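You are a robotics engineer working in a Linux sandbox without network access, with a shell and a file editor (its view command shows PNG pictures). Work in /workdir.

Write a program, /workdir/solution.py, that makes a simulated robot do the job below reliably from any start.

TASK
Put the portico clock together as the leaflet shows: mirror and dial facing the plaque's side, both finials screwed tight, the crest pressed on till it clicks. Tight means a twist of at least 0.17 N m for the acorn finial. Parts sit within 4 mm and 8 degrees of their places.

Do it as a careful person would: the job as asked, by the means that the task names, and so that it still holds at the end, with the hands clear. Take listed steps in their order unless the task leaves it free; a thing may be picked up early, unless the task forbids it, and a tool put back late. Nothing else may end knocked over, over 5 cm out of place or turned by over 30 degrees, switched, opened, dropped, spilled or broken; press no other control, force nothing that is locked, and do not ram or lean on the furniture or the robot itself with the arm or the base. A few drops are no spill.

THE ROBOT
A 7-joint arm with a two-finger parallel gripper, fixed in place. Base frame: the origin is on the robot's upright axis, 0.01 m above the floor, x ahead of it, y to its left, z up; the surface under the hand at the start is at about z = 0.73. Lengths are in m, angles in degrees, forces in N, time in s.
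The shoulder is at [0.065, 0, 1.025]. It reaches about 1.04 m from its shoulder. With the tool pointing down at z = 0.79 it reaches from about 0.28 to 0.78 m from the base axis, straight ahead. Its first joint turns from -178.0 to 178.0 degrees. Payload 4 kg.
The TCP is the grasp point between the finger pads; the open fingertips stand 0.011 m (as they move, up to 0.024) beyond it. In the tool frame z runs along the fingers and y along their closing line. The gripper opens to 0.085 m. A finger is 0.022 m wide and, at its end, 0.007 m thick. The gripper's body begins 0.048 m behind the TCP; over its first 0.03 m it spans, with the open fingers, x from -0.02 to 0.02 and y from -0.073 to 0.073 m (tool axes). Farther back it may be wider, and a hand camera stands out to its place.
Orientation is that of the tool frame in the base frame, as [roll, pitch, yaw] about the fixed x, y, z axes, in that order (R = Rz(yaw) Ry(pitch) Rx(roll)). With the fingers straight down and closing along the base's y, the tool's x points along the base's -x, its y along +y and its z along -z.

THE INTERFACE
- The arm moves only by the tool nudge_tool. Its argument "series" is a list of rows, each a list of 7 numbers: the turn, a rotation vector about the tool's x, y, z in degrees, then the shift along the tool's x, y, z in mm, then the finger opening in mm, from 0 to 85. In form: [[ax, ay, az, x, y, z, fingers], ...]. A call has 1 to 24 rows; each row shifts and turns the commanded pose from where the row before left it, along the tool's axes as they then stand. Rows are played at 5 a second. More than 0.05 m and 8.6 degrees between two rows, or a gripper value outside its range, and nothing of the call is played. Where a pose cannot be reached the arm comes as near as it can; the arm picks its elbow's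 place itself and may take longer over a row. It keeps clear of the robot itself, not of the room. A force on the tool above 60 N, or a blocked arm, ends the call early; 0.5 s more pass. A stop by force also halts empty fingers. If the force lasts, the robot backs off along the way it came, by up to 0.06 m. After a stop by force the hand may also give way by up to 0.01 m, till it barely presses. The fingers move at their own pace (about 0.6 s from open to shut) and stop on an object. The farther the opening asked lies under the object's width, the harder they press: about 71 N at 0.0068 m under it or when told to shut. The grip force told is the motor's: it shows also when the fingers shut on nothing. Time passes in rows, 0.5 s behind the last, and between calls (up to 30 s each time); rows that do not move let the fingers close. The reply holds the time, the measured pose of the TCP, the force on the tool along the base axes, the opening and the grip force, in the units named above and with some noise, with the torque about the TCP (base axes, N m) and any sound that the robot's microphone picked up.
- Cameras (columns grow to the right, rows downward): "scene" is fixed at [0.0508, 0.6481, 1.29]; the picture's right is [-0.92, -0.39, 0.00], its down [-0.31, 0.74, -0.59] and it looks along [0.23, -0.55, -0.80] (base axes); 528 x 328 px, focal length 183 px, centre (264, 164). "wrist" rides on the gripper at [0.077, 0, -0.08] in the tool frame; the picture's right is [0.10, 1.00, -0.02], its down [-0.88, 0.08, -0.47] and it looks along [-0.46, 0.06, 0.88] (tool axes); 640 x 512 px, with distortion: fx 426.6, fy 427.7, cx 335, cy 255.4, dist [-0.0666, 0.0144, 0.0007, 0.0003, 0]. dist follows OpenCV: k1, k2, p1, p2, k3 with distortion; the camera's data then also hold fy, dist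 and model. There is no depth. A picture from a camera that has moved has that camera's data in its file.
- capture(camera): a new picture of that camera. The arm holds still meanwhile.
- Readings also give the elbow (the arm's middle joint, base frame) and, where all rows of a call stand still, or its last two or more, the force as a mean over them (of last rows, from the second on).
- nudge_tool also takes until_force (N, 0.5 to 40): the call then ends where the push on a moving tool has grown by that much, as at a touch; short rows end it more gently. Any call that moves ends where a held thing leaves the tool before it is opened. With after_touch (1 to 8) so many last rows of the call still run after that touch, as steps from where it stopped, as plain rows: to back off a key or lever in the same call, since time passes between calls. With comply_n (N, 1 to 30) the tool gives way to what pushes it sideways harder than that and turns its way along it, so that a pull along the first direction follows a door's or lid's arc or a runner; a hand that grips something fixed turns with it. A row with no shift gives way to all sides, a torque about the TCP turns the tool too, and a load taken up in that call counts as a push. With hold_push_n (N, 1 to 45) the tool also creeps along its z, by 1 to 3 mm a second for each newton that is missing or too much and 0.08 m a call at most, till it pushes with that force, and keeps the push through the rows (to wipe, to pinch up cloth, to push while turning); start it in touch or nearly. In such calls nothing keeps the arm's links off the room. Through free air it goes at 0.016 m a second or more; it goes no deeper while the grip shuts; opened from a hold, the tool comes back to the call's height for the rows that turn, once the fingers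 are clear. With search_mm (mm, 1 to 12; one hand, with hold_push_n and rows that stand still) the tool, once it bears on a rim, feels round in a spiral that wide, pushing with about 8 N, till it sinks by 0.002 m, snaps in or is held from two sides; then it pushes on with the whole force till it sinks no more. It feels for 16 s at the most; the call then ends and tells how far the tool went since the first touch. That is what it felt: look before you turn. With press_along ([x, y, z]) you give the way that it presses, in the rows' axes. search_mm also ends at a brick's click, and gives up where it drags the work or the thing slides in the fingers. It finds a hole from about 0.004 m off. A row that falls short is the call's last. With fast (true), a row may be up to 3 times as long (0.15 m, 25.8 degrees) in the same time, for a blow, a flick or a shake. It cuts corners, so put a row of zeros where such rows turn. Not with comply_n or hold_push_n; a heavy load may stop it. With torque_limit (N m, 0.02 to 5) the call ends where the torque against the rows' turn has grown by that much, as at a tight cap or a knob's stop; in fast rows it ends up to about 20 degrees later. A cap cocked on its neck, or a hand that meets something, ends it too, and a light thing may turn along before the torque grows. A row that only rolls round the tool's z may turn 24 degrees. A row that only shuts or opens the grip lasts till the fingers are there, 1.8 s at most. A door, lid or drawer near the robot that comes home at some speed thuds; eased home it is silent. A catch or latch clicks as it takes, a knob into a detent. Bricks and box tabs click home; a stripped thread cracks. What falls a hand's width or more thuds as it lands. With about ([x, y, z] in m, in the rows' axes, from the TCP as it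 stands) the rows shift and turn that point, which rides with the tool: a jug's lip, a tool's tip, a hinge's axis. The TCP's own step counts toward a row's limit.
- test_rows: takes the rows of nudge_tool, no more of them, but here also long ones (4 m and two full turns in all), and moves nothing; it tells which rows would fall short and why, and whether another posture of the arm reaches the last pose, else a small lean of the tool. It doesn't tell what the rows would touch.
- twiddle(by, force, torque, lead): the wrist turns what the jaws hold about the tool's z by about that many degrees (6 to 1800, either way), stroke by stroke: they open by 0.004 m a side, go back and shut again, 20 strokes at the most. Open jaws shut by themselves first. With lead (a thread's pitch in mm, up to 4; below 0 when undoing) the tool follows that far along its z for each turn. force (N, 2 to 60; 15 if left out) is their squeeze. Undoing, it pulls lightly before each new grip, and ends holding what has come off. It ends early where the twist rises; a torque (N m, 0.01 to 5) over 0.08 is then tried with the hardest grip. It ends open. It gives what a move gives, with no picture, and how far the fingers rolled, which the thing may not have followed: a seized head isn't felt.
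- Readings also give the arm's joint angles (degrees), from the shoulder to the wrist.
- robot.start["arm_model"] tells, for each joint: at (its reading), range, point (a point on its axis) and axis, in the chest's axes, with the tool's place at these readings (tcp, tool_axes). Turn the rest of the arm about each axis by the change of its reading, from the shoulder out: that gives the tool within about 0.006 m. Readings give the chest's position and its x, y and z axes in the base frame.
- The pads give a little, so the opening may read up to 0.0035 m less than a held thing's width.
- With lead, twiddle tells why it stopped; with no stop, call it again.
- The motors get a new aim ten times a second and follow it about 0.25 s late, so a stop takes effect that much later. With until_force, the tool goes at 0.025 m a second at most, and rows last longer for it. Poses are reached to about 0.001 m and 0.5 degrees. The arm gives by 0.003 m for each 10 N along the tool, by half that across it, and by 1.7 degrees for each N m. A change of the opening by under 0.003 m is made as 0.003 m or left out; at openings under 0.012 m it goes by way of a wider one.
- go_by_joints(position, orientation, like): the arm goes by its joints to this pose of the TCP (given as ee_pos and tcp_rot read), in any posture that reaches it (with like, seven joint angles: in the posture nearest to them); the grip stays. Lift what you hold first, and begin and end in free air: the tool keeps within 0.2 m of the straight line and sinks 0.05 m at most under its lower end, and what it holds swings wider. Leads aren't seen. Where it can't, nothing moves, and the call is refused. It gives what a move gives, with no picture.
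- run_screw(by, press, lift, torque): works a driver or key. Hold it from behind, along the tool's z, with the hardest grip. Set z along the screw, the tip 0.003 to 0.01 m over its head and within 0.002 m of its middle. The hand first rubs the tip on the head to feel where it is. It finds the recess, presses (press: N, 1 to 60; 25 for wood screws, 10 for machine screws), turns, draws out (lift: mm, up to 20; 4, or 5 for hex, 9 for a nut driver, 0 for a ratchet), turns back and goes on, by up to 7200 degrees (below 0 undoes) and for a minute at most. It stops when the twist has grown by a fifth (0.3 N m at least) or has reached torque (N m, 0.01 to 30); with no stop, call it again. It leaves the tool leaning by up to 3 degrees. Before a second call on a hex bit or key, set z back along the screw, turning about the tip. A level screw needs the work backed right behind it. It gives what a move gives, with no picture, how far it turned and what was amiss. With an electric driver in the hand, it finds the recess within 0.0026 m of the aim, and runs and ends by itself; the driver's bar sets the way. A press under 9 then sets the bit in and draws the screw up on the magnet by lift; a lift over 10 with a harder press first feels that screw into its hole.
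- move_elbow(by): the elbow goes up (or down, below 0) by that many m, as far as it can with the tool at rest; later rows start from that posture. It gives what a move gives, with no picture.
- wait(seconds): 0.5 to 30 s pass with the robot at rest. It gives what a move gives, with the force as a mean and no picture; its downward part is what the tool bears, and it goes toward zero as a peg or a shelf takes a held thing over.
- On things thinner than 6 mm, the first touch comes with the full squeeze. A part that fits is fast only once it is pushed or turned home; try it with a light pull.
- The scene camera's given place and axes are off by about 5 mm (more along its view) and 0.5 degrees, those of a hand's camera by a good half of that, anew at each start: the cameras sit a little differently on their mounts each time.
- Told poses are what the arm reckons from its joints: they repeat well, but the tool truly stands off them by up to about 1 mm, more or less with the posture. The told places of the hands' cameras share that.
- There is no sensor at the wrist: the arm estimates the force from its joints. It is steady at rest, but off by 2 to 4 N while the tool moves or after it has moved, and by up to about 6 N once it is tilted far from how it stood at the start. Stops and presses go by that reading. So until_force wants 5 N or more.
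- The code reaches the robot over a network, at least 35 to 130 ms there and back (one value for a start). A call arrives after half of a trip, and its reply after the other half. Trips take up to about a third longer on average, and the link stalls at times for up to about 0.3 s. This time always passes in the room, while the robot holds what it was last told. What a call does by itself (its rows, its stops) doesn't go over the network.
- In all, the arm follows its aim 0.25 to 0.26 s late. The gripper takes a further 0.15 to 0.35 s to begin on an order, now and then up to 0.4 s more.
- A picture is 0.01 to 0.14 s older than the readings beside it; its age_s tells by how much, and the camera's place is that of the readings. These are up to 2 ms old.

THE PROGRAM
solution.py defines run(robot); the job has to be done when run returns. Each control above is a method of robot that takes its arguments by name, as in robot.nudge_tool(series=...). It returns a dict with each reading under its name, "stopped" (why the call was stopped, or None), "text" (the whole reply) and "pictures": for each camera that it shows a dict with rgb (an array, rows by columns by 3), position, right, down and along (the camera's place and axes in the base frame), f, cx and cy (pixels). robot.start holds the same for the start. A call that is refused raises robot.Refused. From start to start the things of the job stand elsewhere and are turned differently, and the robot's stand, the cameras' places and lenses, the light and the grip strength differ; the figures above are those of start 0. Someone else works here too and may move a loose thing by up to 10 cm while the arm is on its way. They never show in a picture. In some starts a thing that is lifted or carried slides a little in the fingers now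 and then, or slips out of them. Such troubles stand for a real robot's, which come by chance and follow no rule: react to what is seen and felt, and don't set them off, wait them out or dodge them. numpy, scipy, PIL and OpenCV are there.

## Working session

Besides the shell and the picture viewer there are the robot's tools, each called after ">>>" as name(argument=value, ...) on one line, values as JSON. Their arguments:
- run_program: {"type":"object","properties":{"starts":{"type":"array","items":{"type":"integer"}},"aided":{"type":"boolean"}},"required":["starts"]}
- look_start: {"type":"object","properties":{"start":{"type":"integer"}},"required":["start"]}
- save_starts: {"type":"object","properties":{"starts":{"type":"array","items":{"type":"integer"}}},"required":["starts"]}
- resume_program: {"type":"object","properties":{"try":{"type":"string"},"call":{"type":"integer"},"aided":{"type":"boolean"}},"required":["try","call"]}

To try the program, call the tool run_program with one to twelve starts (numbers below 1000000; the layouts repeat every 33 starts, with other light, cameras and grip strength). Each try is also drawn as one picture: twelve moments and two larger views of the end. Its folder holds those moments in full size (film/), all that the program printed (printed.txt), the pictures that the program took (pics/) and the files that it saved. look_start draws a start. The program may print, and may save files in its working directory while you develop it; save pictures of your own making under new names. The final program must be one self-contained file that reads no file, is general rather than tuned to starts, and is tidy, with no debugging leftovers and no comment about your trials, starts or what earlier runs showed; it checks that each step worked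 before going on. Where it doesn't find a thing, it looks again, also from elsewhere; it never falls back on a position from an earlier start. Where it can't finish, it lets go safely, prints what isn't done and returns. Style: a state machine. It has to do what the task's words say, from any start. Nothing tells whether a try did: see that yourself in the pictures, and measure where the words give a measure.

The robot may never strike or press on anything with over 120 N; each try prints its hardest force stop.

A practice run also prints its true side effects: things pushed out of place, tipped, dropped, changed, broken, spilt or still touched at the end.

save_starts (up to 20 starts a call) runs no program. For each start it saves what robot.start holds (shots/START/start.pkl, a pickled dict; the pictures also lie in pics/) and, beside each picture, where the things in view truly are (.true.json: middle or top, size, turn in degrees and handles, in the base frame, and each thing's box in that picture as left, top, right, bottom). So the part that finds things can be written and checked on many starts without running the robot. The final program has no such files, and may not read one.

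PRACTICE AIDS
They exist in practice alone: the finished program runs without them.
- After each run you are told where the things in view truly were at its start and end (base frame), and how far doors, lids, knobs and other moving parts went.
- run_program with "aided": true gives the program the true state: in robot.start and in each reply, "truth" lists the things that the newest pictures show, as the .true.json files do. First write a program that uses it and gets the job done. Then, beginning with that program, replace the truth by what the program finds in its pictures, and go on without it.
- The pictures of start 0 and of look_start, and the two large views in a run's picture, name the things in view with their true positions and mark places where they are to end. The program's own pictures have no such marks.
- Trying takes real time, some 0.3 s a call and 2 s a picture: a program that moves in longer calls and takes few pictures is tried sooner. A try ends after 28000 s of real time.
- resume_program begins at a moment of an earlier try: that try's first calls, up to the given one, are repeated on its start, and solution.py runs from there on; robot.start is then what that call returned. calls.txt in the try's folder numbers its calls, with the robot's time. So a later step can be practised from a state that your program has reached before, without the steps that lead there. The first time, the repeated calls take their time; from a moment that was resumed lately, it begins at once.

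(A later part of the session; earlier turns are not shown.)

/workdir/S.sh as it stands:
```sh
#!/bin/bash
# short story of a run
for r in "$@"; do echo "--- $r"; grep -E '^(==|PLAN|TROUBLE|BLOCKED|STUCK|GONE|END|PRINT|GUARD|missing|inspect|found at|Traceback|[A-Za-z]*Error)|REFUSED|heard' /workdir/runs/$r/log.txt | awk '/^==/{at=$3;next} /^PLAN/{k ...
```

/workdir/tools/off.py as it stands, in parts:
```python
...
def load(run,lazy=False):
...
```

>>> run_program(starts=[132,133,134,135,142,144,146,141], aided=true)

```text
start 132: the program ran to its end; ended at 1486 s after 626 calls; force stops 0; side effects: none; picture: runs/020_start132/film.png
truly, at the start (base frame, m): clock plinth middle [0.515, 0.468, 0.816], turned 76.0 degrees; round column base middle [0.641, 0.152, 0.739], turned -48.0 degrees; alabaster column middle [0.249, 0.506, 0.771], turned -134.0 degrees; square capital middle [0.182, 0.446, 0.739], turned -29.0 degrees; round column base middle [0.342, 0.433, 0.739], turned -30.0 degrees; alabaster column middle [0.418, 0.285, 0.771], turned 84.0 degrees; square capital middle [0.137, 0.561, 0.739], turned 41.0 degrees; clock bridge middle [0.269, 0.327, 0.756], turned -56.0 degrees; clock mirror middle [0.192, 0.602, 0.802], turned 150.0 degrees; blue urn middle [0.36, 0.622, 0.76], turned 169.0 degrees; clock drum middle [0.719, 0.161, 0.785], turned 123.0 degrees; acorn finial middle [0.22, 0.726, 0.741], turned 98.0 degrees; acorn finial middle [0.567, 0.241, 0.741], turned -93.0 degrees; pine cone crest middle [0.403, 0.362, 0.741], turned 44.0 degrees; mirror holder middle [0.227, 0.596, 0.749], turned -31.0 degrees; bridge rest middle [0.291, 0.325, 0.738], turned -9.0 degrees
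truly, at the end (base frame, m): clock plinth middle [0.532, 0.478, 0.816], turned 147.0 degrees; round column base middle [0.596, 0.436, 0.771], turned 30.0 degrees; alabaster column middle [0.467, 0.521, 0.821], turned -95.0 degrees; round column base middle [0.467, 0.521, 0.771], turned -174.0 degrees; alabaster column middle [0.597, 0.436, 0.821], turned -157.0 degrees; clock bridge middle [0.531, 0.479, 0.892], turned -34.0 degrees; blue urn middle [0.542, 0.494, 0.793], turned -145.0 degrees; clock drum middle [0.719, 0.161, 0.785], turned 123.0 degrees; acorn finial middle [0.467, 0.521, 0.91], turned 6.0 degrees; acorn finial middle [0.567, 0.241, 0.741], turned -93.0 degrees; pine cone crest middle [0.32, 0.372, 0.741], turned 0.0 degrees; leaflet middle [0.631, 0.715, 0.863], turned -32.0 degrees; mirror holder middle [0.226, 0.599, 0.749], turned -30.0 degrees; bridge rest middle [0.291, 0.325, 0.738], turned -9.0 degrees; movement holder middle [0.735, 0.297, 0.746], turned 6.0 degrees
4 left

start 133: the program ran to its end; ended at 1497 s after 621 calls; force stops 0; side effects: portico rest tipped; portico finial1 on the floor; portico rest on the floor; picture: runs/020_start133/film.png
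truly, at the start (base frame, m): clock plinth middle [0.56, 0.252, 0.812], turned -29.0 degrees; round column base middle [0.684, 0.009, 0.742], turned -5.0 degrees; alabaster column middle [0.377, 0.343, 0.772], turned -57.0 degrees; square capital middle [0.814, 0.168, 0.742], turned 63.0 degrees; round column base middle [0.323, 0.326, 0.742], turned 94.0 degrees; alabaster column middle [0.656, -0.093, 0.772], turned -78.0 degrees; square capital middle [0.326, 0.498, 0.742], turned -131.0 degrees; clock bridge middle [0.435, 0.188, 0.761], turned -64.0 degrees; clock mirror middle [0.472, 0.575, 0.8], turned 129.0 degrees; blue urn middle [0.675, 0.324, 0.761], turned 18.0 degrees; clock drum middle [0.872, 0.034, 0.785], turned 101.0 degrees; acorn finial middle [0.28, 0.454, 0.745], turned -2.0 degrees; acorn finial middle [0.626, -0.009, 0.745], turned -124.0 degrees; pine cone crest middle [0.638, 0.393, 0.745], turned 147.0 degrees; bridge rest middle [0.417, 0.217, 0.742], turned -50.0 degrees
truly, at the end (base frame, m): clock plinth middle [0.508, 0.104, 0.812], turned 101.0 degrees; alabaster column middle [0.521, 0.034, 0.817], turned 59.0 degrees; round column base middle [0.521, 0.035, 0.772], turned -169.0 degrees; clock bridge middle [0.508, 0.104, 0.881], turned 101.0 degrees; clock mirror middle [0.489, 0.1, 0.815], turned 101.0 degrees; blue urn middle [0.525, 0.107, 0.792], turned 143.0 degrees; clock drum middle [0.872, 0.034, 0.785], turned 101.0 degrees; acorn finial middle [0.522, 0.034, 0.897], turned 14.0 degrees; movement holder middle [0.75, 0.075, 0.749], turned -31.0 degrees
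4 left

start 134: the program ran to its end; ended at 1464 s after 523 calls; force stops 0; side effects: none; picture: runs/020_start134/film.png
truly, at the start (base frame, m): clock plinth middle [0.628, 0.391, 0.823], turned -138.0 degrees; round column base middle [0.53, 0.708, 0.753], turned -88.0 degrees; alabaster column middle [0.278, 0.56, 0.783], turned -148.0 degrees; square capital middle [0.364, 0.553, 0.753], turned 113.0 degrees; round column base middle [0.803, 0.257, 0.753], turned -80.0 degrees; alabaster column middle [0.681, 0.011, 0.783], turned 124.0 degrees; square capital middle [0.608, 0.226, 0.753], turned -142.0 degrees; clock bridge middle [0.436, 0.332, 0.77], turned -60.0 degrees; clock mirror middle [0.399, 0.601, 0.811], turned 135.0 degrees; blue urn middle [0.322, 0.511, 0.772], turned 46.0 degrees; clock drum middle [0.559, 0.084, 0.796], turned -88.0 degrees; acorn finial middle [0.599, 0.51, 0.756], turned -105.0 degrees; pine cone crest middle [0.5, 0.161, 0.755], turned 162.0 degrees; bridge rest middle [0.415, 0.3, 0.752], turned -83.0 degrees; mirror holder middle [0.445, 0.583, 0.763], turned -52.0 degrees
truly, at the end (base frame, m): clock plinth middle [0.541, 0.331, 0.823], turned -136.0 degrees; round column base middle [0.49, 0.282, 0.783], turned 135.0 degrees; alabaster column middle [0.592, 0.38, 0.828], turned 164.0 degrees; square capital middle [0.592, 0.38, 0.873], turned 44.0 degrees; round column base middle [0.592, 0.38, 0.783], turned -105.0 degrees; alabaster column middle [0.489, 0.281, 0.828], turned 164.0 degrees; clock bridge middle [0.541, 0.331, 0.893], turned -136.0 degrees; clock mirror middle [0.554, 0.317, 0.826], turned -136.0 degrees; blue urn middle [0.529, 0.343, 0.803], turned -49.0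 degrees; clock drum middle [0.559, 0.084, 0.796], turned -88.0 degrees; acorn finial middle [0.601, 0.51, 0.755], turned -60.0 degrees; acorn finial middle [0.661, 0.15, 0.756], turned 101.0 degrees; pine cone crest middle [0.5, 0.161, 0.755], turned 162.0 degrees; movement holder middle [0.78, 0.112, 0.76], turned -87.0 degrees; bridge rest middle [0.412, 0.3, 0.753], turned -85.0 degrees
4 left

start 135: the program ran to its end; ended at 2101 s after 795 calls; force stops 0; side effects: none; picture: runs/020_start135/film.png
truly, at the start (base frame, m): clock plinth middle [0.397, 0.434, 0.824], turned 48.0 degrees; round column base middle [0.513, 0.184, 0.755], turned 180.0 degrees; alabaster column middle [-0.017, 0.559, 0.785], turned -92.0 degrees; square capital middle [0.408, 0.141, 0.755], turned 86.0 degrees; round column base middle [0.194, 0.466, 0.755], turned -132.0 degrees; alabaster column middle [0.331, 0.185, 0.785], turned -35.0 degrees; square capital middle [0.104, 0.502, 0.755], turned -94.0 degrees; clock bridge middle [0.189, 0.309, 0.774], turned 131.0 degrees; clock mirror middle [0.228, 0.644, 0.812], turned 146.0 degrees; blue urn middle [0.16, 0.731, 0.774], turned -164.0 degrees; clock drum middle [0.578, 0.048, 0.797], turned 174.0 degrees; acorn finial middle [0.069, 0.65, 0.758], turned -35.0 degrees; acorn finial middle [0.482, 0.252, 0.758], turned 70.0 degrees; pine cone crest middle [0.579, 0.287, 0.772], turned 36.0 degrees; bridge rest middle [0.212, 0.305, 0.754], turned -54.0 degrees; mirror holder middle [0.258, 0.623, 0.764], turned -34.0 degrees
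truly, at the end (base frame, m): clock plinth middle [0.396, 0.433, 0.824], turned 48.0 degrees; round column base middle [0.349, 0.381, 0.785], turned 37.0 degrees; alabaster column middle [0.35, 0.381, 0.829], turned -145.0 degrees; square capital middle [0.444, 0.485, 0.873], turned 47.0 degrees; round column base middle [0.443, 0.485, 0.785], turned 110.0 degrees; alabaster column middle [0.444, 0.486, 0.829], turned 140.0 degrees; square capital middle [0.35, 0.381, 0.873], turned -42.0 degrees; clock bridge middle [0.397, 0.433, 0.893], turned -132.0 degrees; clock mirror middle [0.382, 0.446, 0.827], turned 48.0 degrees; blue urn middle [0.409, 0.422, 0.805], turned 24.0 degrees; clock drum middle [0.578, 0.048, 0.797], turned 174.0 degrees; acorn finial middle [0.349, 0.381, 0.909], turned 24.0 degrees; acorn finial middle [0.482, 0.252, 0.758], turned 70.0 degrees; pine cone crest middle [0.579, 0.287, 0.772], turned 36.0 degrees; movement holder middle [0.619, 0.302, 0.762], turned -18.0 degrees; bridge rest middle [0.212, 0.305, 0.755], turned -54.0 degrees
3 left

start 142: the program ran to its end; ended at 1426 s after 586 calls; force stops 0; side effects: none; picture: runs/020_start142/film.png
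truly, at the start (base frame, m): clock plinth middle [0.411, 0.36, 0.829], turned 118.0 degrees; round column base middle [0.487, 0.386, 0.757], turned 110.0 degrees; alabaster column middle [0.241, 0.375, 0.788], turned 53.0 degrees; square capital middle [0.139, 0.403, 0.757], turned -11.0 degrees; round column base middle [0.703, 0.043, 0.757], turned -149.0 degrees; alabaster column middle [0.414, 0.148, 0.788], turned -141.0 degrees; square capital middle [0.594, 0.004, 0.757], turned -67.0 degrees; clock bridge middle [0.508, 0.458, 0.763], turned -51.0 degrees; clock mirror middle [0.267, 0.585, 0.816], turned 147.0 degrees; blue urn middle [0.212, 0.458, 0.777], turned 10.0 degrees; clock drum middle [0.514, 0.112, 0.801], turned 115.0 degrees; acorn finial middle [0.238, 0.513, 0.76], turned -10.0 degrees; acorn finial middle [0.452, 0.162, 0.76], turned -95.0 degrees; pine cone crest middle [0.599, 0.105, 0.76], turned 22.0 degrees; bridge rest middle [0.323, 0.234, 0.757], turned -50.0 degrees; movement holder middle [0.684, 0.187, 0.764], turned -38.0 degrees
truly, at the end (base frame, m): clock plinth middle [0.411, 0.36, 0.829], turned 118.0 degrees; clock bridge middle [0.41, 0.361, 0.899], turned 119.0 degrees; clock drum middle [0.514, 0.112, 0.801], turned 114.0 degrees; acorn finial middle [0.238, 0.513, 0.76], turned -10.0 degrees; acorn finial middle [0.512, 0.142, 0.76], turned 65.0 degrees; mirror holder middle [0.299, 0.565, 0.767], turned -33.0 degrees; bridge rest middle [0.323, 0.234, 0.757], turned -50.0 degrees; leaflet middle [0.715, 0.491, 0.877], turned -63.0 degrees
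4 left

start 144: the program ran to its end; ended at 2159 s after 834 calls; force stops 0; side effects: none; picture: runs/020_start144/film.png
truly, at the start (base frame, m): clock plinth middle [0.378, 0.367, 0.821], turned -45.0 degrees; round column base middle [0.088, 0.489, 0.744], turned -51.0 degrees; alabaster column middle [-0.028, 0.552, 0.777], turned -2.0 degrees; square capital middle [0.378, 0.198, 0.744], turned -70.0 degrees; round column base middle [0.603, 0.203, 0.744], turned 92.0 degrees; alabaster column middle [0.526, 0.162, 0.777], turned 119.0 degrees; square capital middle [0.316, 0.753, 0.744], turned 157.0 degrees; clock bridge middle [0.24, 0.271, 0.763], turned 138.0 degrees; clock mirror middle [0.128, 0.638, 0.808], turned 140.0 degrees; blue urn middle [0.161, 0.453, 0.765], turned -53.0 degrees; clock drum middle [0.533, 0.444, 0.807], turned -112.0 degrees; acorn finial middle [0.419, 0.497, 0.746], turned 134.0 degrees; acorn finial middle [0.603, 0.091, 0.747], turned 24.0 degrees; pine cone crest middle [0.633, 0.322, 0.763], turned 58.0 degrees; movement holder middle [0.611, 0.401, 0.751], turned -47.0 degrees
truly, at the end (base frame, m): clock plinth middle [0.378, 0.366, 0.821], turned -46.0 degrees; round column base middle [0.324, 0.421, 0.777], turned 107.0 degrees; alabaster column middle [0.324, 0.422, 0.826], turned -72.0 degrees; round column base middle [0.433, 0.311, 0.777], turned 107.0 degrees; alabaster column middle [0.433, 0.31, 0.826], turned 157.0 degrees; clock bridge middle [0.379, 0.366, 0.897], turned -46.0 degrees; clock mirror middle [0.394, 0.381, 0.824], turned -45.0 degrees; blue urn middle [0.365, 0.353, 0.799], turned -43.0 degrees; clock drum middle [0.379, 0.366, 0.953], turned -46.0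 degrees; acorn finial middle [0.324, 0.422, 0.915], turned 154.0 degrees; acorn finial middle [0.433, 0.31, 0.915], turned 110.0 degrees; pine cone crest middle [0.379, 0.366, 1.019], turned 32.0 degrees
1 left

start 146: the program ran to its end; ended at 1864 s after 670 calls; force stops 0; side effects: none; picture: runs/020_start146/film.png
truly, at the start (base frame, m): clock plinth middle [0.395, 0.433, 0.813], turned -52.0 degrees; round column base middle [0.15, 0.39, 0.741], turned -157.0 degrees; alabaster column middle [0.026, 0.483, 0.772], turned -159.0 degrees; square capital middle [0.304, 0.554, 0.741], turned 131.0 degrees; round column base middle [0.542, 0.121, 0.741], turned 178.0 degrees; alabaster column middle [0.49, 0.502, 0.772], turned -10.0 degrees; square capital middle [0.614, 0.262, 0.741], turned -113.0 degrees; clock bridge middle [0.363, 0.281, 0.758], turned 122.0 degrees; clock mirror middle [0.158, 0.683, 0.801], turned 166.0 degrees; blue urn middle [0.193, 0.435, 0.76], turned -105.0 degrees; clock drum middle [0.696, 0.209, 0.785], turned -61.0 degrees; acorn finial middle [0.156, 0.538, 0.743], turned -140.0 degrees; acorn finial middle [0.448, 0.587, 0.743], turned -12.0 degrees; pine cone crest middle [0.382, 0.635, 0.743], turned -70.0 degrees; bridge rest middle [0.297, 0.331, 0.74], turned -46.0 degrees; mirror holder middle [0.196, 0.673, 0.75], turned -14.0 degrees
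truly, at the end (base frame, m): clock plinth middle [0.345, 0.479, 0.813], turned -44.0 degrees; round column base middle [0.292, 0.531, 0.772], turned -77.0 degrees; alabaster column middle [0.292, 0.532, 0.818], turned 110.0 degrees; square capital middle [0.292, 0.531, 0.865], turned 46.0 degrees; round column base middle [0.398, 0.427, 0.772], turned 169.0 degrees; alabaster column middle [0.398, 0.427, 0.818], turned 58.0 degrees; clock bridge middle [0.345, 0.479, 0.886], turned 135.0 degrees; clock mirror middle [0.359, 0.494, 0.816], turned -44.0 degrees; blue urn middle [0.333, 0.467, 0.793], turned -89.0 degrees; clock drum middle [0.696, 0.209, 0.785], turned -61.0 degrees; acorn finial middle [0.292, 0.531, 0.903], turned -94.0 degrees; acorn finial middle [0.449, 0.59, 0.743], turned 34.0 degrees; pine cone crest middle [0.382, 0.635, 0.743], turned -70.0 degrees; mirror holder middle [0.196, 0.673, 0.75], turned -15.0 degrees; bridge rest middle [0.297, 0.331, 0.74], turned -46.0 degrees; leaflet middle [0.566, 0.706, 0.864], turned -39.0 degrees
4 left

start 141: the program ran to its end; ended at 587 s after 260 calls; force stops 0; side effects: none; picture: runs/020_start141/film.png
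truly, at the start (base frame, m): clock plinth middle [0.353, 0.517, 0.821], turned -7.0 degrees; round column base middle [0.023, 0.586, 0.744], turned 97.0 degrees; alabaster column middle [0.491, 0.388, 0.777], turned 19.0 degrees; square capital middle [0.554, 0.282, 0.744], turned 5.0 degrees; round column base middle [0.176, 0.376, 0.744], turned -32.0 degrees; alabaster column middle [0.429, 0.335, 0.777], turned 78.0 degrees; square capital middle [0.181, 0.547, 0.744], turned 127.0 degrees; clock bridge middle [0.326, 0.311, 0.76], turned -38.0 degrees; clock mirror middle [0.107, 0.703, 0.808], turned 168.0 degrees; blue urn middle [0.133, 0.417, 0.765], turned 25.0 degrees; clock drum middle [0.472, 0.614, 0.791], turned 69.0 degrees; acorn finial middle [-0.043, 0.624, 0.747], turned -139.0 degrees; acorn finial middle [0.643, 0.204, 0.747], turned -176.0 degrees; pine cone crest middle [0.616, 0.526, 0.746], turned 65.0 degrees; bridge rest middle [0.301, 0.371, 0.743], turned -32.0 degrees
truly, at the end (base frame, m): clock plinth middle [0.353, 0.517, 0.821], turned -7.0 degrees; round column base middle [0.023, 0.586, 0.744], turned 97.0 degrees; alabaster column middle [0.491, 0.388, 0.777], turned 19.0 degrees; square capital middle [0.554, 0.282, 0.744], turned 5.0 degrees; round column base middle [0.176, 0.376, 0.744], turned -32.0 degrees; alabaster column middle [0.429, 0.335, 0.777], turned 78.0 degrees; square capital middle [0.181, 0.547, 0.744], turned 127.0 degrees; clock bridge middle [0.326, 0.311, 0.76], turned -38.0 degrees; clock mirror middle [-0.03, 0.699, 0.777], turned 174.0 degrees; blue urn middle [0.351, 0.499, 0.799], turned -13.0 degrees; clock drum middle [0.472, 0.614, 0.791], turned 69.0 degrees; acorn finial middle [-0.043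, 0.624, 0.747], turned -139.0 degrees; acorn finial middle [0.643, 0.204, 0.747], turned -176.0 degrees; pine cone crest middle [0.616, 0.526, 0.746], turned 65.0 degrees
12 left
```

```bash
cd /workdir; sort -k2 -n mem.log | tail -1; ./S.sh 020_start132 020_start133 020_start134 020_start135 | cut -c1-170
```

```text
22:56:01 2699 5.19
--- 020_start132
  @0 missing [] holders 2
 urn<plinth,0,> urn mirror
  @95   REFUSED go_by_joints it found no way there; nothing moved
 mirror
  @111 BLOCKED at -1.3 aside 0.7
  @111 found at [5.2,-1.0,12.8,0.1,0.9,-0.7]
  @111 TROUBLE INSERT the mirror didnt find its rod or socket
  @119 BLOCKED at -1.3 aside 1.3
  @119 found at [4.9,-1.3,12.3,0.5,0.4,-0.5]
  @126 inspect [0.1,0.2,1.2,-0.1,0.2,-0.1] 0.7
 base base<base,0,> base
  @179   REFUSED go_by_joints it found no way there; nothing moved
 base column capital bridge
  @314 STUCK at 13.6
  @321 inspect [-1.0,1.1,0.8,0.5,-0.1,0.0] 0.68
 finial<finial,102,> finial
  @370   REFUSED go_by_joints it found no way there; nothing moved
 finial
  @386 found at [3.1,-0.3,2.5,-0.4,0.2,0.7]
  @386 TROUBLE INSERT the finial didnt find its rod or socket
  @394 BLOCKED at -2.7 aside 0.4
  @416 TROUBLE CHECK the clock isnt to be seen where it stood
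 finial
  @449 TROUBLE LIFT the arm stopped: stopped in row 7: the arm was blocked; the commanded pose is now the measured one
  @452 TROUBLE CARRY the arm stopped: stopped in row 6: the arm was blocked; the commanded pose is now the measured one
  @455 TROUBLE FIND_CLOCK the arm stopped: stopped in row 5: the arm was blocked; the commanded pose is now the measured one
  @458 TROUBLE CARRY the arm stopped: stopped in row 3: the arm was blocked; the commanded pose is now the measured one
  @461 TROUBLE CARRY the arm stopped: stopped in row 6: the arm was blocked; the commanded pose is now the measured one
  @464 TROUBLE CARRY the arm stopped: stopped in row 3: the arm was blocked; the commanded pose is now the measured one
  @467 TROUBLE CARRY the arm stopped: stopped in row 3: the arm was blocked; the commanded pose is now the measured one
 finial
  @495 TROUBLE CHECK the clock isnt to be seen where it stood
  @510 TROUBLE SURVEY the clock isnt to be seen where it stood
 finial
  @549 GONE crest
 finial
  @590 TROUBLE CHECK the clock isnt to be seen where it stood
 finial
  @618 TROUBLE CARRY the arm stopped: stopped in row 24: the arm was blocked; the commanded pose is now the measured one
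  @619 PRINT Not done: finial, finial, drum, crest
  @619 END 4 left; calls 622 sim 1486.4 real 2784 cpu 162 rss 440
--- 020_start133
  @0 missing [drum] holders 2
 urn mirror
  @95 BLOCKED at 2.5 aside 0.8
  @95 found at [-0.3,0.3,-2.1,-0.2,-0.5,1.1]
  @95 STUCK at 15.7
  @95 STUCK at 15.7
  @95 TROUBLE INSERT the mirror didnt come to its seat
  @106 BLOCKED at 3.3 aside 1.5
  @106 found at [-0.7,1.2,-3.3,-0.3,-0.6,0.5]
  @106 TROUBLE INSERT the mirror didnt find its rod or socket
  @123 BLOCKED at -0.6 aside 0.8
  @123 found at [0.5,1.8,13.8,0.6,-1.1,0.1]
  @130 inspect [0.4,-0.6,1.2,-2.7,-0.1,0.0] 0.81
 base column capital
  @260 TROUBLE PICK the capital isnt where it was seen
 capital bridge finial<finial,102,> finial
  @345 BLOCKED at -2.0 aside 0.4
 [#391 thud]
  @394 TROUBLE CHECK the clock isnt to be seen where it stood
 finial
  @422 TROUBLE CARRY the clock isnt where it stood
  @426 TROUBLE CARRY the clock isnt where it stood
  @430 TROUBLE FIND_CLOCK the part slipped out of the fingers
 finial<finial,102,> finial
  @478 TROUBLE CARRY the clock isnt where it stood
  @483 TROUBLE CARRY the clock isnt where it stood
  @488 TROUBLE FIND_CLOCK the clock isnt to be seen where it stood
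  @499 TROUBLE INSERT the finial didnt find its rod or socket
 finial
  @523 TROUBLE CARRY the clock isnt where it stood
  @527 TROUBLE CARRY the clock isnt where it stood
 [#532 thud | stopped in row 8: the ]
  @531 TROUBLE FIND_CLOCK the part slipped out of the fingers
 [#533 thud] finial<None>
  @541 TROUBLE SURVEY the clock isnt to be seen where it stood
 finial<None>
  @580 TROUBLE SURVEY the clock isnt to be seen where it stood
  @619 PRINT Not done: finial, finial, drum, crest
  @619 END 4 left; calls 620 sim 1496.3 real 2954 cpu 172 rss 444
--- 020_start134
  @0 missing [] holders 2
 urn<bridge,7,> urn<plinth,0,> urn mirror
  @139 inspect [-0.0,-0.4,0.9,-0.1,-0.1,-0.0] 0.75
 base
  @164 BLOCKED at -0.4 aside 0.9
  @164 found at [53.8,-0.3,58.7,-0.0,-1.0,-0.1]
 base column capital bridge finial<None>
  @320 missing [] holders 3
 finial<None>
  @368 missing [] holders 3
 finial<None>
  @420 missing [] holders 3
 finial<None>
  @470 missing [] holders 3
 finial<None>
  @521 PRINT Not done: finial, finial, drum, crest
  @521 END 4 left; calls 522 sim 1464.3 real 2280 cpu 760 rss 446
--- 020_start135
  @0 missing [] holders 2
 urn mirror base
  @126 TROUBLE PICK the fingers didnt close on the base as planned
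 base
  @145 TROUBLE PICK the fingers didnt close on the base as planned
 base column
  @178   REFUSED go_by_joints it found no way there; nothing moved
 column capital
  @262 STUCK at 20.3
  @262 STUCK at 9.6
 bridge finial<finial,102,>
  @297 TROUBLE PICK the finial isnt where it was seen
 finial<finial,102,>
  @306 TROUBLE PICK the fingers didnt close on the finial as planned
 finial<finial,102,> finial
  @355 BLOCKED at -1.9 aside 0.3
  @383 inspect [-0.3,0.3,0.5,-0.5,0.6,-21.4] 0.64
  @383 TROUBLE CHECK the finial isnt fast yet
 finial
  @409 inspect [0.1,0.1,0.6,-0.7,-0.4,9.5] 0.64
  @409 TROUBLE CHECK the finial isnt fast yet
 finial
  @436 inspect [0.3,-0.6,0.6,-0.6,-0.3,-13.8] 0.65
  @436 TROUBLE CHECK the finial isnt fast yet
  @444 missing [] holders 3
 finial
  @509 inspect [0.3,-0.1,0.5,-0.3,0.1,-12.9] 0.66
  @509 TROUBLE CHECK the finial isnt fast yet
 finial
  @537 inspect [0.5,0.3,0.6,0.2,-0.5,-17.2] 0.68
  @537 TROUBLE CHECK the finial isnt fast yet
 finial
  @563 inspect [0.7,-0.5,0.6,-0.4,-0.7,-16.9] 0.64
  @563 TROUBLE CHECK the finial isnt fast yet
 finial
  @589 inspect [-0.1,-0.7,0.8,0.1,-0.0,-7.8] 0.6
  @589 TROUBLE CHECK the finial isnt fast yet
 finial
  @619 inspect [-0.4,0.8,0.4,0.5,0.5,10.0] 0.61
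  @619 TROUBLE CHECK the finial isnt fast yet
  @627 missing [] holders 3
 finial
  @689 inspect [0.3,-0.2,0.6,-0.2,1.3,24.5] 0.58
 finial<None>
  @701 missing [] holders 3
 finial<None>
  @747 missing [] holders 3
 finial<None>
  @792 PRINT Not done: finial, drum, crest
  @792 END 3 left; calls 793 sim 2100.5 real 3866 cpu 442 rss 454
```

```bash
cd /workdir && ./S.sh 020_start141 020_start142 020_start144 020_start146 | cut -c1-170
```

```text
--- 020_start141
  @0 missing [] holders 3
 urn mirror
  @92 TROUBLE CARRY the part slipped out of the fingers
 mirror<None>
  @102 missing [mirror] holders 3
 mirror<None>
  @140 missing [mirror] holders 3
 mirror<None>
  @179 missing [mirror] holders 3
 mirror<None>
  @219 missing [mirror] holders 3
 mirror<None>
  @258 PRINT Not done: mirror, base, base, column, column, capital, capital, bridge, finial, finial, drum, crest
  @258 END 12 left; calls 259 sim 587.1 real 957 cpu 217 rss 442
--- 020_start142
  @0 missing [] holders 3
 urn mirror base
  @120 BLOCKED at -0.0 aside 0.3
  @120 found at [53.4,-0.1,59.9,0.5,0.4,-0.2]
 base<base,0,> base
  @166 BLOCKED at -0.6 aside 1.2
  @166 found at [53.5,-0.1,60.7,-0.4,-0.4,0.3]
 column capital [#236 thud | stopped in row 19: the]
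  @235 TROUBLE CARRY the part slipped out of the fingers
 capital bridge
  @307 STUCK at 12.4
  @307 STUCK at 11.8
 finial<finial,102,> finial [#378 thud,thud | stopped in row 24]
  @377 TROUBLE CARRY the part slipped out of the fingers
 finial<None>
  @393 missing [finial] holders 3
 finial<None>
  @439 missing [finial] holders 3
 finial<None>
  @487 missing [finial] holders 3
 finial<None>
  @536 missing [finial] holders 3
 finial<None>
  @584 PRINT Not done: finial, finial, drum, crest
  @584 END 4 left; calls 585 sim 1426.4 real 2094 cpu 492 rss 446
--- 020_start144
  @0 missing [] holders 1
 urn mirror
  @93 BLOCKED at -0.9 aside 0.1
  @93 found at [-3.9,-0.6,12.4,-0.3,-1.6,0.1]
  @93 TROUBLE INSERT the mirror didnt find its rod or socket
  @102 BLOCKED at 2.3 aside 0.3
  @102 found at [-3.7,-2.1,-1.8,-0.8,0.7,-0.1]
  @102 STUCK at 16.7
  @102 STUCK at 16.2
  @111 inspect [0.2,-0.5,1.0,-0.1,-0.1,-0.2] 0.85
 base
  @137 BLOCKED at 1.2 aside 0.2
  @137 found at [54.3,0.0,57.4,-0.1,-0.2,-0.3]
  @145 inspect [-0.5,0.3,1.1,-0.2,0.1,3.4] 0.67
 base
  @169 BLOCKED at 1.2 aside 0.3
  @169 found at [53.8,-1.0,58.0,-0.1,0.3,-0.1]
  @177 inspect [-0.4,0.3,0.5,0.2,0.6,-2.9] 0.71
 column
  @184   REFUSED go_by_joints it found no way there; nothing moved
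 column capital
  @272 STUCK at 24.4
  @272 STUCK at 24.4
 bridge finial<finial,102,> finial
  @360 BLOCKED at 1.0 aside 1.0
  @382 inspect [0.0,-0.5,1.4,-0.6,0.2,-5.0] 0.67
 finial<finial,102,> finial
  @444 BLOCKED at 1.0 aside 1.1
 drum crest
  @497 TROUBLE PICK the fingers didnt close on the crest as planned
 crest
  @518 TROUBLE PICK the fingers met something on their way to the crest
 crest
  @535 TROUBLE PICK the crest isnt where it was seen
 crest
  @546 TROUBLE PICK the crest isnt where it was seen
 crest
  @556 TROUBLE PICK the crest isnt where it was seen
  @559   REFUSED go_by_joints it found no way there; nothing moved
  @559 missing [] holders 3
 crest [#619 snap]
  @622 inspect [0.1,-0.4,2.3,0.4,-0.3,-36.3] 0.72
  @622 TROUBLE CHECK the crest isnt fast yet
 crest
  @641 inspect [0.7,-0.1,2.1,-0.4,0.0,-6.9] 0.69
  @641 TROUBLE CHECK the crest isnt fast yet
 crest
  @659 inspect [0.1,-0.2,2.4,0.6,0.2,-15.7] 0.71
  @659 TROUBLE CHECK the crest isnt fast yet
 crest
  @677 TROUBLE CHECK the crest isnt fast yet
 crest
  @690 TROUBLE CHECK the crest isnt fast yet
  @692 missing [] holders 3
 crest crest<None>
  @749 missing [crest] holders 3
 crest<None>
  @790 missing [crest] holders 3
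 crest<None>
  @830 PRINT Not done: crest
  @830 END 1 left; calls 831 sim 2158.8 real 3665 cpu 223 rss 534
--- 020_start146
  @0 missing [] holders 2
 urn mirror
  @99 inspect [-0.2,0.7,2.4,-0.3,-0.5,-0.4] 0.51
 base
  @122 BLOCKED at -5.7 aside 1.3
 base
  @145 BLOCKED at -0.0 aside 0.6
  @145 found at [52.4,-0.6,61.3,-0.1,0.2,0.1]
 column capital bridge finial<finial,102,> finial
  @307 BLOCKED at -0.6 aside 0.5
  @344 TROUBLE TIGHTEN the part slipped out of the fingers
 finial finial<None>
  @383 missing [] holders 3
 finial
  @454 TROUBLE TIGHTEN the part slipped out of the fingers
 finial
  @485 TROUBLE CARRY the clock isnt where it stood
  @489 TROUBLE CARRY the clock isnt where it stood
  @493 TROUBLE FIND_CLOCK the part slipped out of the fingers
 finial<None>
  @521 TROUBLE SURVEY the clock isnt to be seen where it stood
 finial<None>
  @570 TROUBLE SURVEY the clock isnt to be seen where it stood
 finial<None>
  @619 TROUBLE SURVEY the clock isnt to be seen where it stood
 finial<None>
  @668 PRINT Not done: finial, finial, drum, crest
  @668 END 4 left; calls 669 sim 1863.6 real 3815 cpu 500 rss 452
```

```bash
cd /workdir && cat > Z.sh <<'E'
#!/bin/bash
# compact log between two calls: z, force, j7 only
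awk -v a=$2 -v b=$3 '/^== /{n=substr($3,2)+0} n>=a&&n<=b' runs/$1/log.txt | sed -E "s/ p\[[^]]*,([0-9.]+)\]/ z\1/; s/q\[[^]]*,(-?[0-9]+)\]/j\1/; s/ t([0-9]+)[0-9.]*\/[0-9]+/ t\1/; s/'press_along': \[[^]]*\],?//; s/; the commanded pose is now the measured one//; s/'hold_push_n'/push/; s/'torque_limit'/tl/; s/'until_force'/uf/; s/ cpu.*//" | grep -v capture | cut -c1-${4:-200}
E
chmod +x Z.sh; ./Z.sh 020_start132 394 416; ./Z.sh 020_start133 345 394 | awk 'NR<16 || NR>36'
```

```text
== INSERT @394
  #395 nudge4 {uf: 8} t873 z0.9383 F[-1.7,-2.0,0.1] M-0.06 w24.4/52 j90 
  #396 nudge3 {uf: 8} t874 z0.9339 F[-1.1,-0.5,-0.4] M-0.24 w24.4/53 j90 
  #397 nudge11 {uf: 6} t876 z0.9268 F[-1.8,-1.4,4.2] M-0.25 w24.4/53 j90 stopped in row 11: the force on the tool changed by as much as was asked; the commanded pose now lies on the row's line,as far 
BLOCKED at -2.7 aside 0.4
== SCREW @397
  #398 twidd {'by': 900,'torque': 0.07,'lead': 1.25} t939 z0.9242 F[-0.66,-0.46,-1.29] M-0.39 w36.0/0 j-85 fingers rolled: 900.0 | strokes: 6
screwed to 4.9 False
  #399 twidd {'by': 900,'torque': 0.07,'lead': 1.25} t1002 z0.9233 F[-0.49,-0.55,0.67] M0.06 w36.0/0 j-161 fingers rolled: 800.0 | strokes: 5
screwed to 4.0 False
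  #400 twidd {'by': 900,'torque': 0.07,'lead': 1.25} t1028 z0.9228 F[-2.44,-1.22,2.46] M-0.16 w36.4/0 j-70 fingers rolled: 120.0 | strokes: 3 | stopped: the twist at the wrist rose to the torque asked
screwed to 3.5 True
== TIGHTEN @400
  #401 nudge2  t1029 z0.9229 F[-2.53,-1.3,2.48] M-0.14 w24.4/52 j-70 
  #402 nudge4 {push: 20,} t1030 z0.9229 F[-3.97,-3.38,14.59] M-0.24 w24.4/53 j-70 
  #403 nudge5 {push: 20,tl: 0.6} t1032 z0.9228 F[-4.4,-4.5,20.8] M-0.17 w24.4/53 j-77 
  #404 nudge5 {push: 20,tl: 0.6} t1033 z0.9228 F[-3.8,-5.1,19.2] M-0.05 w24.4/53 j-84 
  #405 nudge5 {push: 20,tl: 0.6} t1035 z0.9226 F[-5.7,-5.4,20.1] M-0.01 w24.4/53 j-90 
  #406 nudge5 {push: 20,tl: 0.55} t1037 z0.9226 F[-2.8,-4.1,18.9] M0.28 w24.4/53 j-97 
  #407 nudge5 {push: 20,tl: 0.45} t1038 z0.9227 F[0.2,-4.5,18.3] M0.16 w24.4/53 j-104 
  #408 nudge5 {push: 20,tl: 0.42} t1040 z0.9224 F[0.2,-3.9,20.9] M0.46 w24.4/53 j-111 
  #409 nudge4 {push: 2,} t1041 z0.9224 F[0.38,-1.68,7.38] M0.26 w24.4/53 j-111 
== SCREW @409
  #410 twidd {'by': 900,'torque': 0.07,'lead': 1.25} t1053 z0.9222 F[-1.47,-2.9,1.17] M-0.4 w37.2/0 j-112 fingers rolled: 1.0 | strokes: 2 | stopped: the twist at the wrist rose to the torque asked fo
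screwed to 2.9 True
== TIGHTEN @410
  #411 nudge8  t1055 z0.922 F[-2.5,-0.1,0.3] M-0.33 w37.2/0 j-51 
  #412 nudge2  t1056 z0.9224 F[-1.77,-0.3,1.11] M-0.27 w24.0/52 j-51 
  #413 nudge4 {push: 20,} t1058 z0.9223 F[-3.74,-3.11,13.98] M-0.25 w24.0/53 j-51 
  #414 nudge5 {push: 20,tl: 0.6} t1060 z0.9222 F[-4.6,-2.4,2.0] M-0.27 w24.0/53 j-55 stopped in row 4: the torque grew by the amount asked
== RELEASE @414
  #415 nudge2  t1061 z0.9223 F[-3.11,-1.75,1.61] M-0.09 w38.0/0 j-55 
  #416 nudge4  t1062 z0.9719 F[-1.7,-2.2,0.3] M-0.16 w38.0/0 j-55 
== CHECK @416
  #417 nudge7  t1065 z1.0243 F[-0.4,-1.4,1.3] M-0.27 w38.0/0 j-87 
  #419 nudge19  t1069 z0.9927 F[-1.4,-2.4,1.6] M0.05 w38.0/0 j-17 
  #421 nudge24  t1075 z0.9786 F[-2.1,-0.7,0.2] M-0.22 w38.0/0 j-97 
  #422 nudge11  t1077 z1.0136 F[-1.4,-2.2,0.4] M-0.27 w38.0/0 j-129 
clock 0.13 [2.8,-0.5,-0.0,0.0,0.0,-0.8]
  #424 nudge5  t1080 z1.0631 F[-2.4,0.3,0.3] M-0.23 w38.0/0 j-137 
  #426 nudge24  t1085 z1.0123 F[-2.0,-3.0,1.7] M0.25 w38.0/0 j-47 
  #427 nudge5  t1087 z1.017 F[-0.5,-2.0,-0.9] M0.21 w38.0/0 j-26 
  #429 nudge13  t1090 z1.0725 F[-2.1,-2.4,0.8] M-0.31 w38.0/0 j-12 
clock 0.14 [3.6,-0.1,-0.0,0.0,0.0,-0.9]
TROUBLE CHECK the clock isn't to be seen where it stood
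== INSERT @345
  #346 nudge3 {uf: 8} t781 z0.9258 F[-1.3,0.8,-0.2] M-0.06 w22.0/52 j-5 
  #347 nudge2 {uf: 8} t782 z0.9222 F[0.0,0.6,-1.0] M0.23 w22.0/52 j-4 
  #348 nudge11 {uf: 6} t785 z0.916 F[-1.8,0.9,0.4] M-0.08 w22.0/52 j-5 stopped in row 11: the force on the tool changed by as much as was asked; the commanded pose now lies on the row's line,as far al
BLOCKED at -2.0 aside 0.4
== SCREW @348
  #349 twidd {'by': 900,'torque': 0.07,'lead': 1.25} t846 z0.9144 F[0.24,0.2,-0.19] M-0.09 w34.0/0 j-163 fingers rolled: 900.0 | strokes: 6
screwed to 5.7 False
  #350 twidd {'by': 900,'torque': 0.07,'lead': 1.25} t907 z0.9133 F[-1.82,0.41,-0.48] M-0.04 w32.8/0 j-176 fingers rolled: 740.0 | strokes: 5
screwed to 4.6 False
  #351 twidd {'by': 900,'torque': 0.07,'lead': 1.25} t958 z0.9126 F[-0.8,0.31,-0.41] M-0.08 w33.5/0 j-41 fingers rolled: 414.0 | strokes: 5 | stopped: the twist at the wrist rose to the torque asked f
screwed to 3.9 True
== TIGHTEN @351
  #352 nudge2  t959 z0.9126 F[-0.83,0.25,-0.34] M-0.11 w22.0/52 j-41 
  #353 nudge4 {push: 20,} t961 z0.9126 F[-4.79,-2.33,15.57] M-0.09 w22.0/52 j-41 
== SCREW @371
  #372 twidd {'by': 900,'torque': 0.07,'lead': 1.25} t1015 z0.9084 F[-1.46,1.68,0.27] M-0.01 w33.5/0 j-124 fingers rolled: 0.0 | strokes: 2 | stopped: the twist at the wrist rose to the torque asked f
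screwed to -0.3 True
== TIGHTEN @372
  #373 nudge8  t1017 z0.9089 F[0.5,0.7,-2.0] M0.06 w33.5/0 j-68 
  #374 nudge2  t1018 z0.9082 F[0.16,1.29,-1.05] M0.07 w22.0/52 j-68 
  #375 nudge4 {push: 20,} t1020 z0.9082 F[-4.59,-1.92,15.13] M0.03 w22.0/51 j-68 
  #376 nudge5 {push: 20,tl: 0.6} t1023 z0.9076 F[-3.4,-0.1,20.4] M0.39 w22.4/52 j-74 
  #377 nudge5 {push: 20,tl: 0.6} t1024 z0.9071 F[-1.4,0.0,20.2] M0.26 w22.4/52 j-80 
  #378 nudge5 {push: 20,tl: 0.6} t1026 z0.9061 F[-3.5,-2.0,20.8] M0.18 w22.0/52 j-87 
  #379 nudge5 {push: 20,tl: 0.55} t1029 z0.9057 F[-1.9,-0.1,18.5] M0.41 w22.0/52 j-94 
  #380 nudge5 {push: 20,tl: 0.45} t1031 z0.9059 F[-3.3,0.5,21.6] M0.21 w22.0/52 j-100 
  #381 nudge5 {push: 20,tl: 0.42} t1033 z0.9059 F[-2.6,-0.5,19.6] M0.43 w22.0/52 j-106 
  #382 nudge4 {push: 2,} t1034 z0.9059 F[0.75,1.66,5.42] M0.2 w22.0/52 j-107 
== SCREW @382
  #383 twidd {'by': 900,'torque': 0.07,'lead': 1.25} t1045 z0.906 F[-0.34,1.56,-0.46] M-0.13 w32.4/0 j-107 fingers rolled: 0.0 | strokes: 2 | stopped: the twist at the wrist rose to the torque asked f
screwed to -2.7 True
== TIGHTEN @383
  #384 nudge2  t1046 z0.906 F[-0.34,1.06,-0.2] M-0.1 w22.0/52 j-107 
  #385 nudge4 {push: 20,} t1048 z0.906 F[-4.44,-1.38,15.64] M-0.11 w22.0/52 j-107 
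  #386 nudge5 {push: 20,tl: 0.6} t1051 z0.9057 F[-4.4,-0.9,20.8] M0.31 w22.0/52 j-112 
  #387 nudge5 {push: 20,tl: 0.6} t1053 z0.9056 F[-2.0,-0.5,19.6] M0.57 w22.0/51 j-119 
  #388 nudge5 {push: 20,tl: 0.6} t1055 z0.9056 F[-2.1,0.8,21.5] M0.6 w22.0/51 j-125 
  #389 nudge5 {push: 20,tl: 0.55} t1056 z0.9056 F[-2.7,-1.2,19.5] M0.41 w22.0/51 j-132 
  #390 nudge5 {push: 20,tl: 0.45} t1059 z0.9056 F[-0.7,0.6,19.6] M0.52 w22.0/50 j-138 
  #391 nudge5 {push: 20,tl: 0.42} t1060 z0.9056 F[0.3,2.0,18.9] M0.46 w22.0/51 j-145 heard: thud
  #392 nudge4 {push: 2,} t1062 z0.9056 F[1.56,2.11,5.78] M0.24 w22.0/51 j-145 
== SCREW @392
== RELEASE @392
  #393 nudge2  t1063 z0.9046 F[1.01,1.77,2.09] M0.01 w36.4/0 j-145 
  #394 nudge4  t1065 z0.9541 F[-1.2,0.4,-2.3] M-0.12 w36.4/0 j-147 
== CHECK @394
  #395 nudge7  t1067 z1.0028 F[-0.2,0.8,-1.4] M-0.02 w36.4/0 j-109 
  #397 nudge24  t1073 z0.9662 F[-1.2,0.2,-0.3] M0.06 w36.4/0 j-38 
  #398 nudge3  t1074 z0.967 F[0.0,-1.3,-0.3] M0.24 w36.4/0 j-32 
  #400 nudge24  t1080 z0.9341 F[0.2,0.9,-0.7] M-0.05 w36.4/0 j-74 
  #401 nudge5  t1081 z0.978 F[0.7,1.2,-0.6] M0.16 w36.4/0 j-85 
clock 0.06 [-0.9,-0.4,0.0,0.0,0.0,-0.5]
  #403 nudge15  t1086 z1.065 F[-1.3,-0.4,-1.4] M0.13 w36.4/0 j-52 
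  #404 go_by  t1088 z1.0662 F[-1.3,-0.1,-0.8] M0.11 w36.4/0 j-55 
  #406 nudge14  t1092 z0.998 F[-0.6,-0.8,-0.4] M0.07 w36.4/0 j-34 
  #408 nudge24  t1098 z0.9307 F[0.1,1.7,-1.6] M0.04 w36.4/0 j-80 
  #409 nudge11  t1101 z0.979 F[-0.4,1.0,-0.7] M0.07 w36.4/0 j-104 
clock 0.11 [2.2,-1.7,-0.0,0.0,0.0,-10.5]
TROUBLE CHECK the clock isn't to be seen where it stood
```

```bash
cd /workdir && cat > tools/tr.py <<'E'
import pickle,sys,numpy as np
# changes of true poses over the captures of a run
f=open(f'/workdir/runs/{sys.argv[1]}/views.pk','rb');last={}
names=sys.argv[2].split(',');a,b=(int(x) for x in (sys.argv[3:5] or (0,9999)))
while True:
    try: n,_,_,T=pickle.load(f)
    except EOFError: break
    for t in T or []:
        if any(k in t['name'] for k in names):
            L=last.setdefault(t['name'],[]);v=np.r_[np.array(t['centre'])*1e3,t['yaw'],t['tilt']]
            if not any(abs(v-o).max()<2.5 for o in L[-4:]):
                L.append(v)
                if a<=n<=b: print(n,t['name'].split()[-1],v.round().astype(int).tolist())
E
for s in 132 133 135 144 146; do echo "-- $s"; awk '/^== /{st=$2; if(st=="TIGHTEN")printf "\n%s M:",$3} st=="TIGHTEN"&&/nudge/{match($0,/ M-?[0-9.]+/);printf "%s%s",substr($0,RSTART+2,RLENGTH-2),(/stopped/?"! ":" ")} st=="SCREW"&&/twidd/{match($0,/rolled: [0-9]+/);printf " tw%s",substr($0,RSTART+8,RLENGTH-8)}' runs/020_start$s/log.txt | head -9; echo; python3 tools/tr.py 020_start$s plinth | head -7; done
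```

```text
-- 132
 tw900 tw800 tw120
@400 M:-0.14 -0.24 -0.17 -0.05 -0.01 0.28 0.16 0.46 0.26  tw1
@410 M:-0.33 -0.27 -0.25 -0.27!  tw0
@490 M:-0.34 -0.22 -0.02!  tw0
@565 M:-0.02 -0.09 0.47 0.24 0.09 0.38 0.22 0.34 -0.16  tw0
@575 M:-0.08 -0.1 0.27 0.14 0.34 0.58 0.34 0.11 -0.18  tw0
@585 M:-0.21 -0.17 -0.33! 
2 plinth [515, 468, 816, 76, 0]
66 plinth [476, 440, 816, 97, 0]
129 plinth [480, 444, 816, 98, 0]
418 plinth [462, 449, 816, 84, 0]
474 plinth [463, 443, 816, 86, 0]
496 plinth [458, 446, 816, 82, 0]
592 plinth [398, 502, 816, 19, 0]
-- 133
 tw900 tw740 tw414
@351 M:-0.11 -0.09 0.11 0.09 0.45 0.38 0.6 0.59 0.42  tw72
@361 M:0.05 -0.08 -0.01 0.38 0.35 0.58 0.56 0.4 0.28 0.14  tw0
@372 M:0.06 0.07 0.03 0.39 0.26 0.18 0.41 0.21 0.43 0.2  tw0
@383 M:-0.1 -0.11 0.31 0.57 0.6 0.41 0.52 0.46 0.24 
3 plinth [560, 252, 812, -29, 0]
114 plinth [566, 249, 812, -29, 0]
396 plinth [452, 260, 812, -153, 0]
424 plinth [454, 265, 826, -158, 10]
432 plinth [546, 266, 946, 154, 45]
434 plinth [449, 319, 871, -97, 38]
440 plinth [503, 111, 812, 98, 0]
-- 135
 tw900 tw740 tw322
@361 M:0.01 0.02 0.16 0.26 0.22 0.4 0.49 0.39 0.33  tw0
@371 M:-0.01 -0.12 -0.11 0.12 0.27 0.7 0.42 0.28 0.13 0.12  tw0
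@398 M:-0.04 -0.03 0.14 0.14 0.35 0.49 0.3 0.29 0.2  tw0
@424 M:-0.15 0.02 -0.07 0.24 0.4 0.48 0.45 0.12 0.21 0.04  tw0
@498 M:-0.07 -0.03 0.2 0.36 0.47 0.22 0.19 0.36 0.28  tw0
@526 M:0.18 0.05 0.26 0.24 0.21 0.28 0.5 0.1 0.14  tw0
@552 M:0.12 0.12 0.49 0.38 0.3 0.03 0.06 0.2 0.15  tw0
@578 M:0.33 0.24 0.59 0.12 0.28 0.31 0.34 0.45 0.41  tw0

3 plinth [397, 434, 824, 48, 0]
-- 144
 tw900 tw750 tw720 tw200
@367 M:0.19 0.07 0.32 0.44 0.67 0.68 0.82 0.68 0.3  tw0
@377 M:0.19 0.11 -0.03!  tw900 tw750 tw710 tw200
@451 M:-0.11 -0.15 0.21 0.37 0.58 0.6 0.44 0.29 0.2  tw0
@461 M:0.06 -0.13 -0.05! 
3 plinth [378, 367, 821, -45, 0]
-- 146
 tw900 tw900 tw431
@313 M:0.04 -0.04 0.06 0.1 0.07 0.36 0.43 0.39 0.34  tw0
@323 M:-0.03 0.01 0.26 0.25 0.53 0.42 0.24 0.25 0.06  tw1
@333 M:-0.08 -0.12 -0.02 0.12 0.07 0.41 0.43 0.33 0.25 0.18  tw0
@344 M:-0.01 0.09 0.23 0.21 0.0 0.07!  tw1
@434 M:0.11 0.02 0.4 0.3 0.68 0.45 0.29 0.42 0.22  tw0
@444 M:0.15 -0.04 0.21 0.43 0.45 0.39 0.05 0.16 -0.02  tw0
@454 M:-0.09 -0.03 0.31 0.4 0.27 0.05 0.0 0.17 -0.06! 
3 plinth [395, 433, 813, -52, 0]
354 plinth [392, 444, 813, -55, 0]
467 plinth [391, 457, 813, -61, 0]
487 plinth [388, 458, 826, -54, 8]
498 plinth [345, 479, 813, -44, 0]
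```

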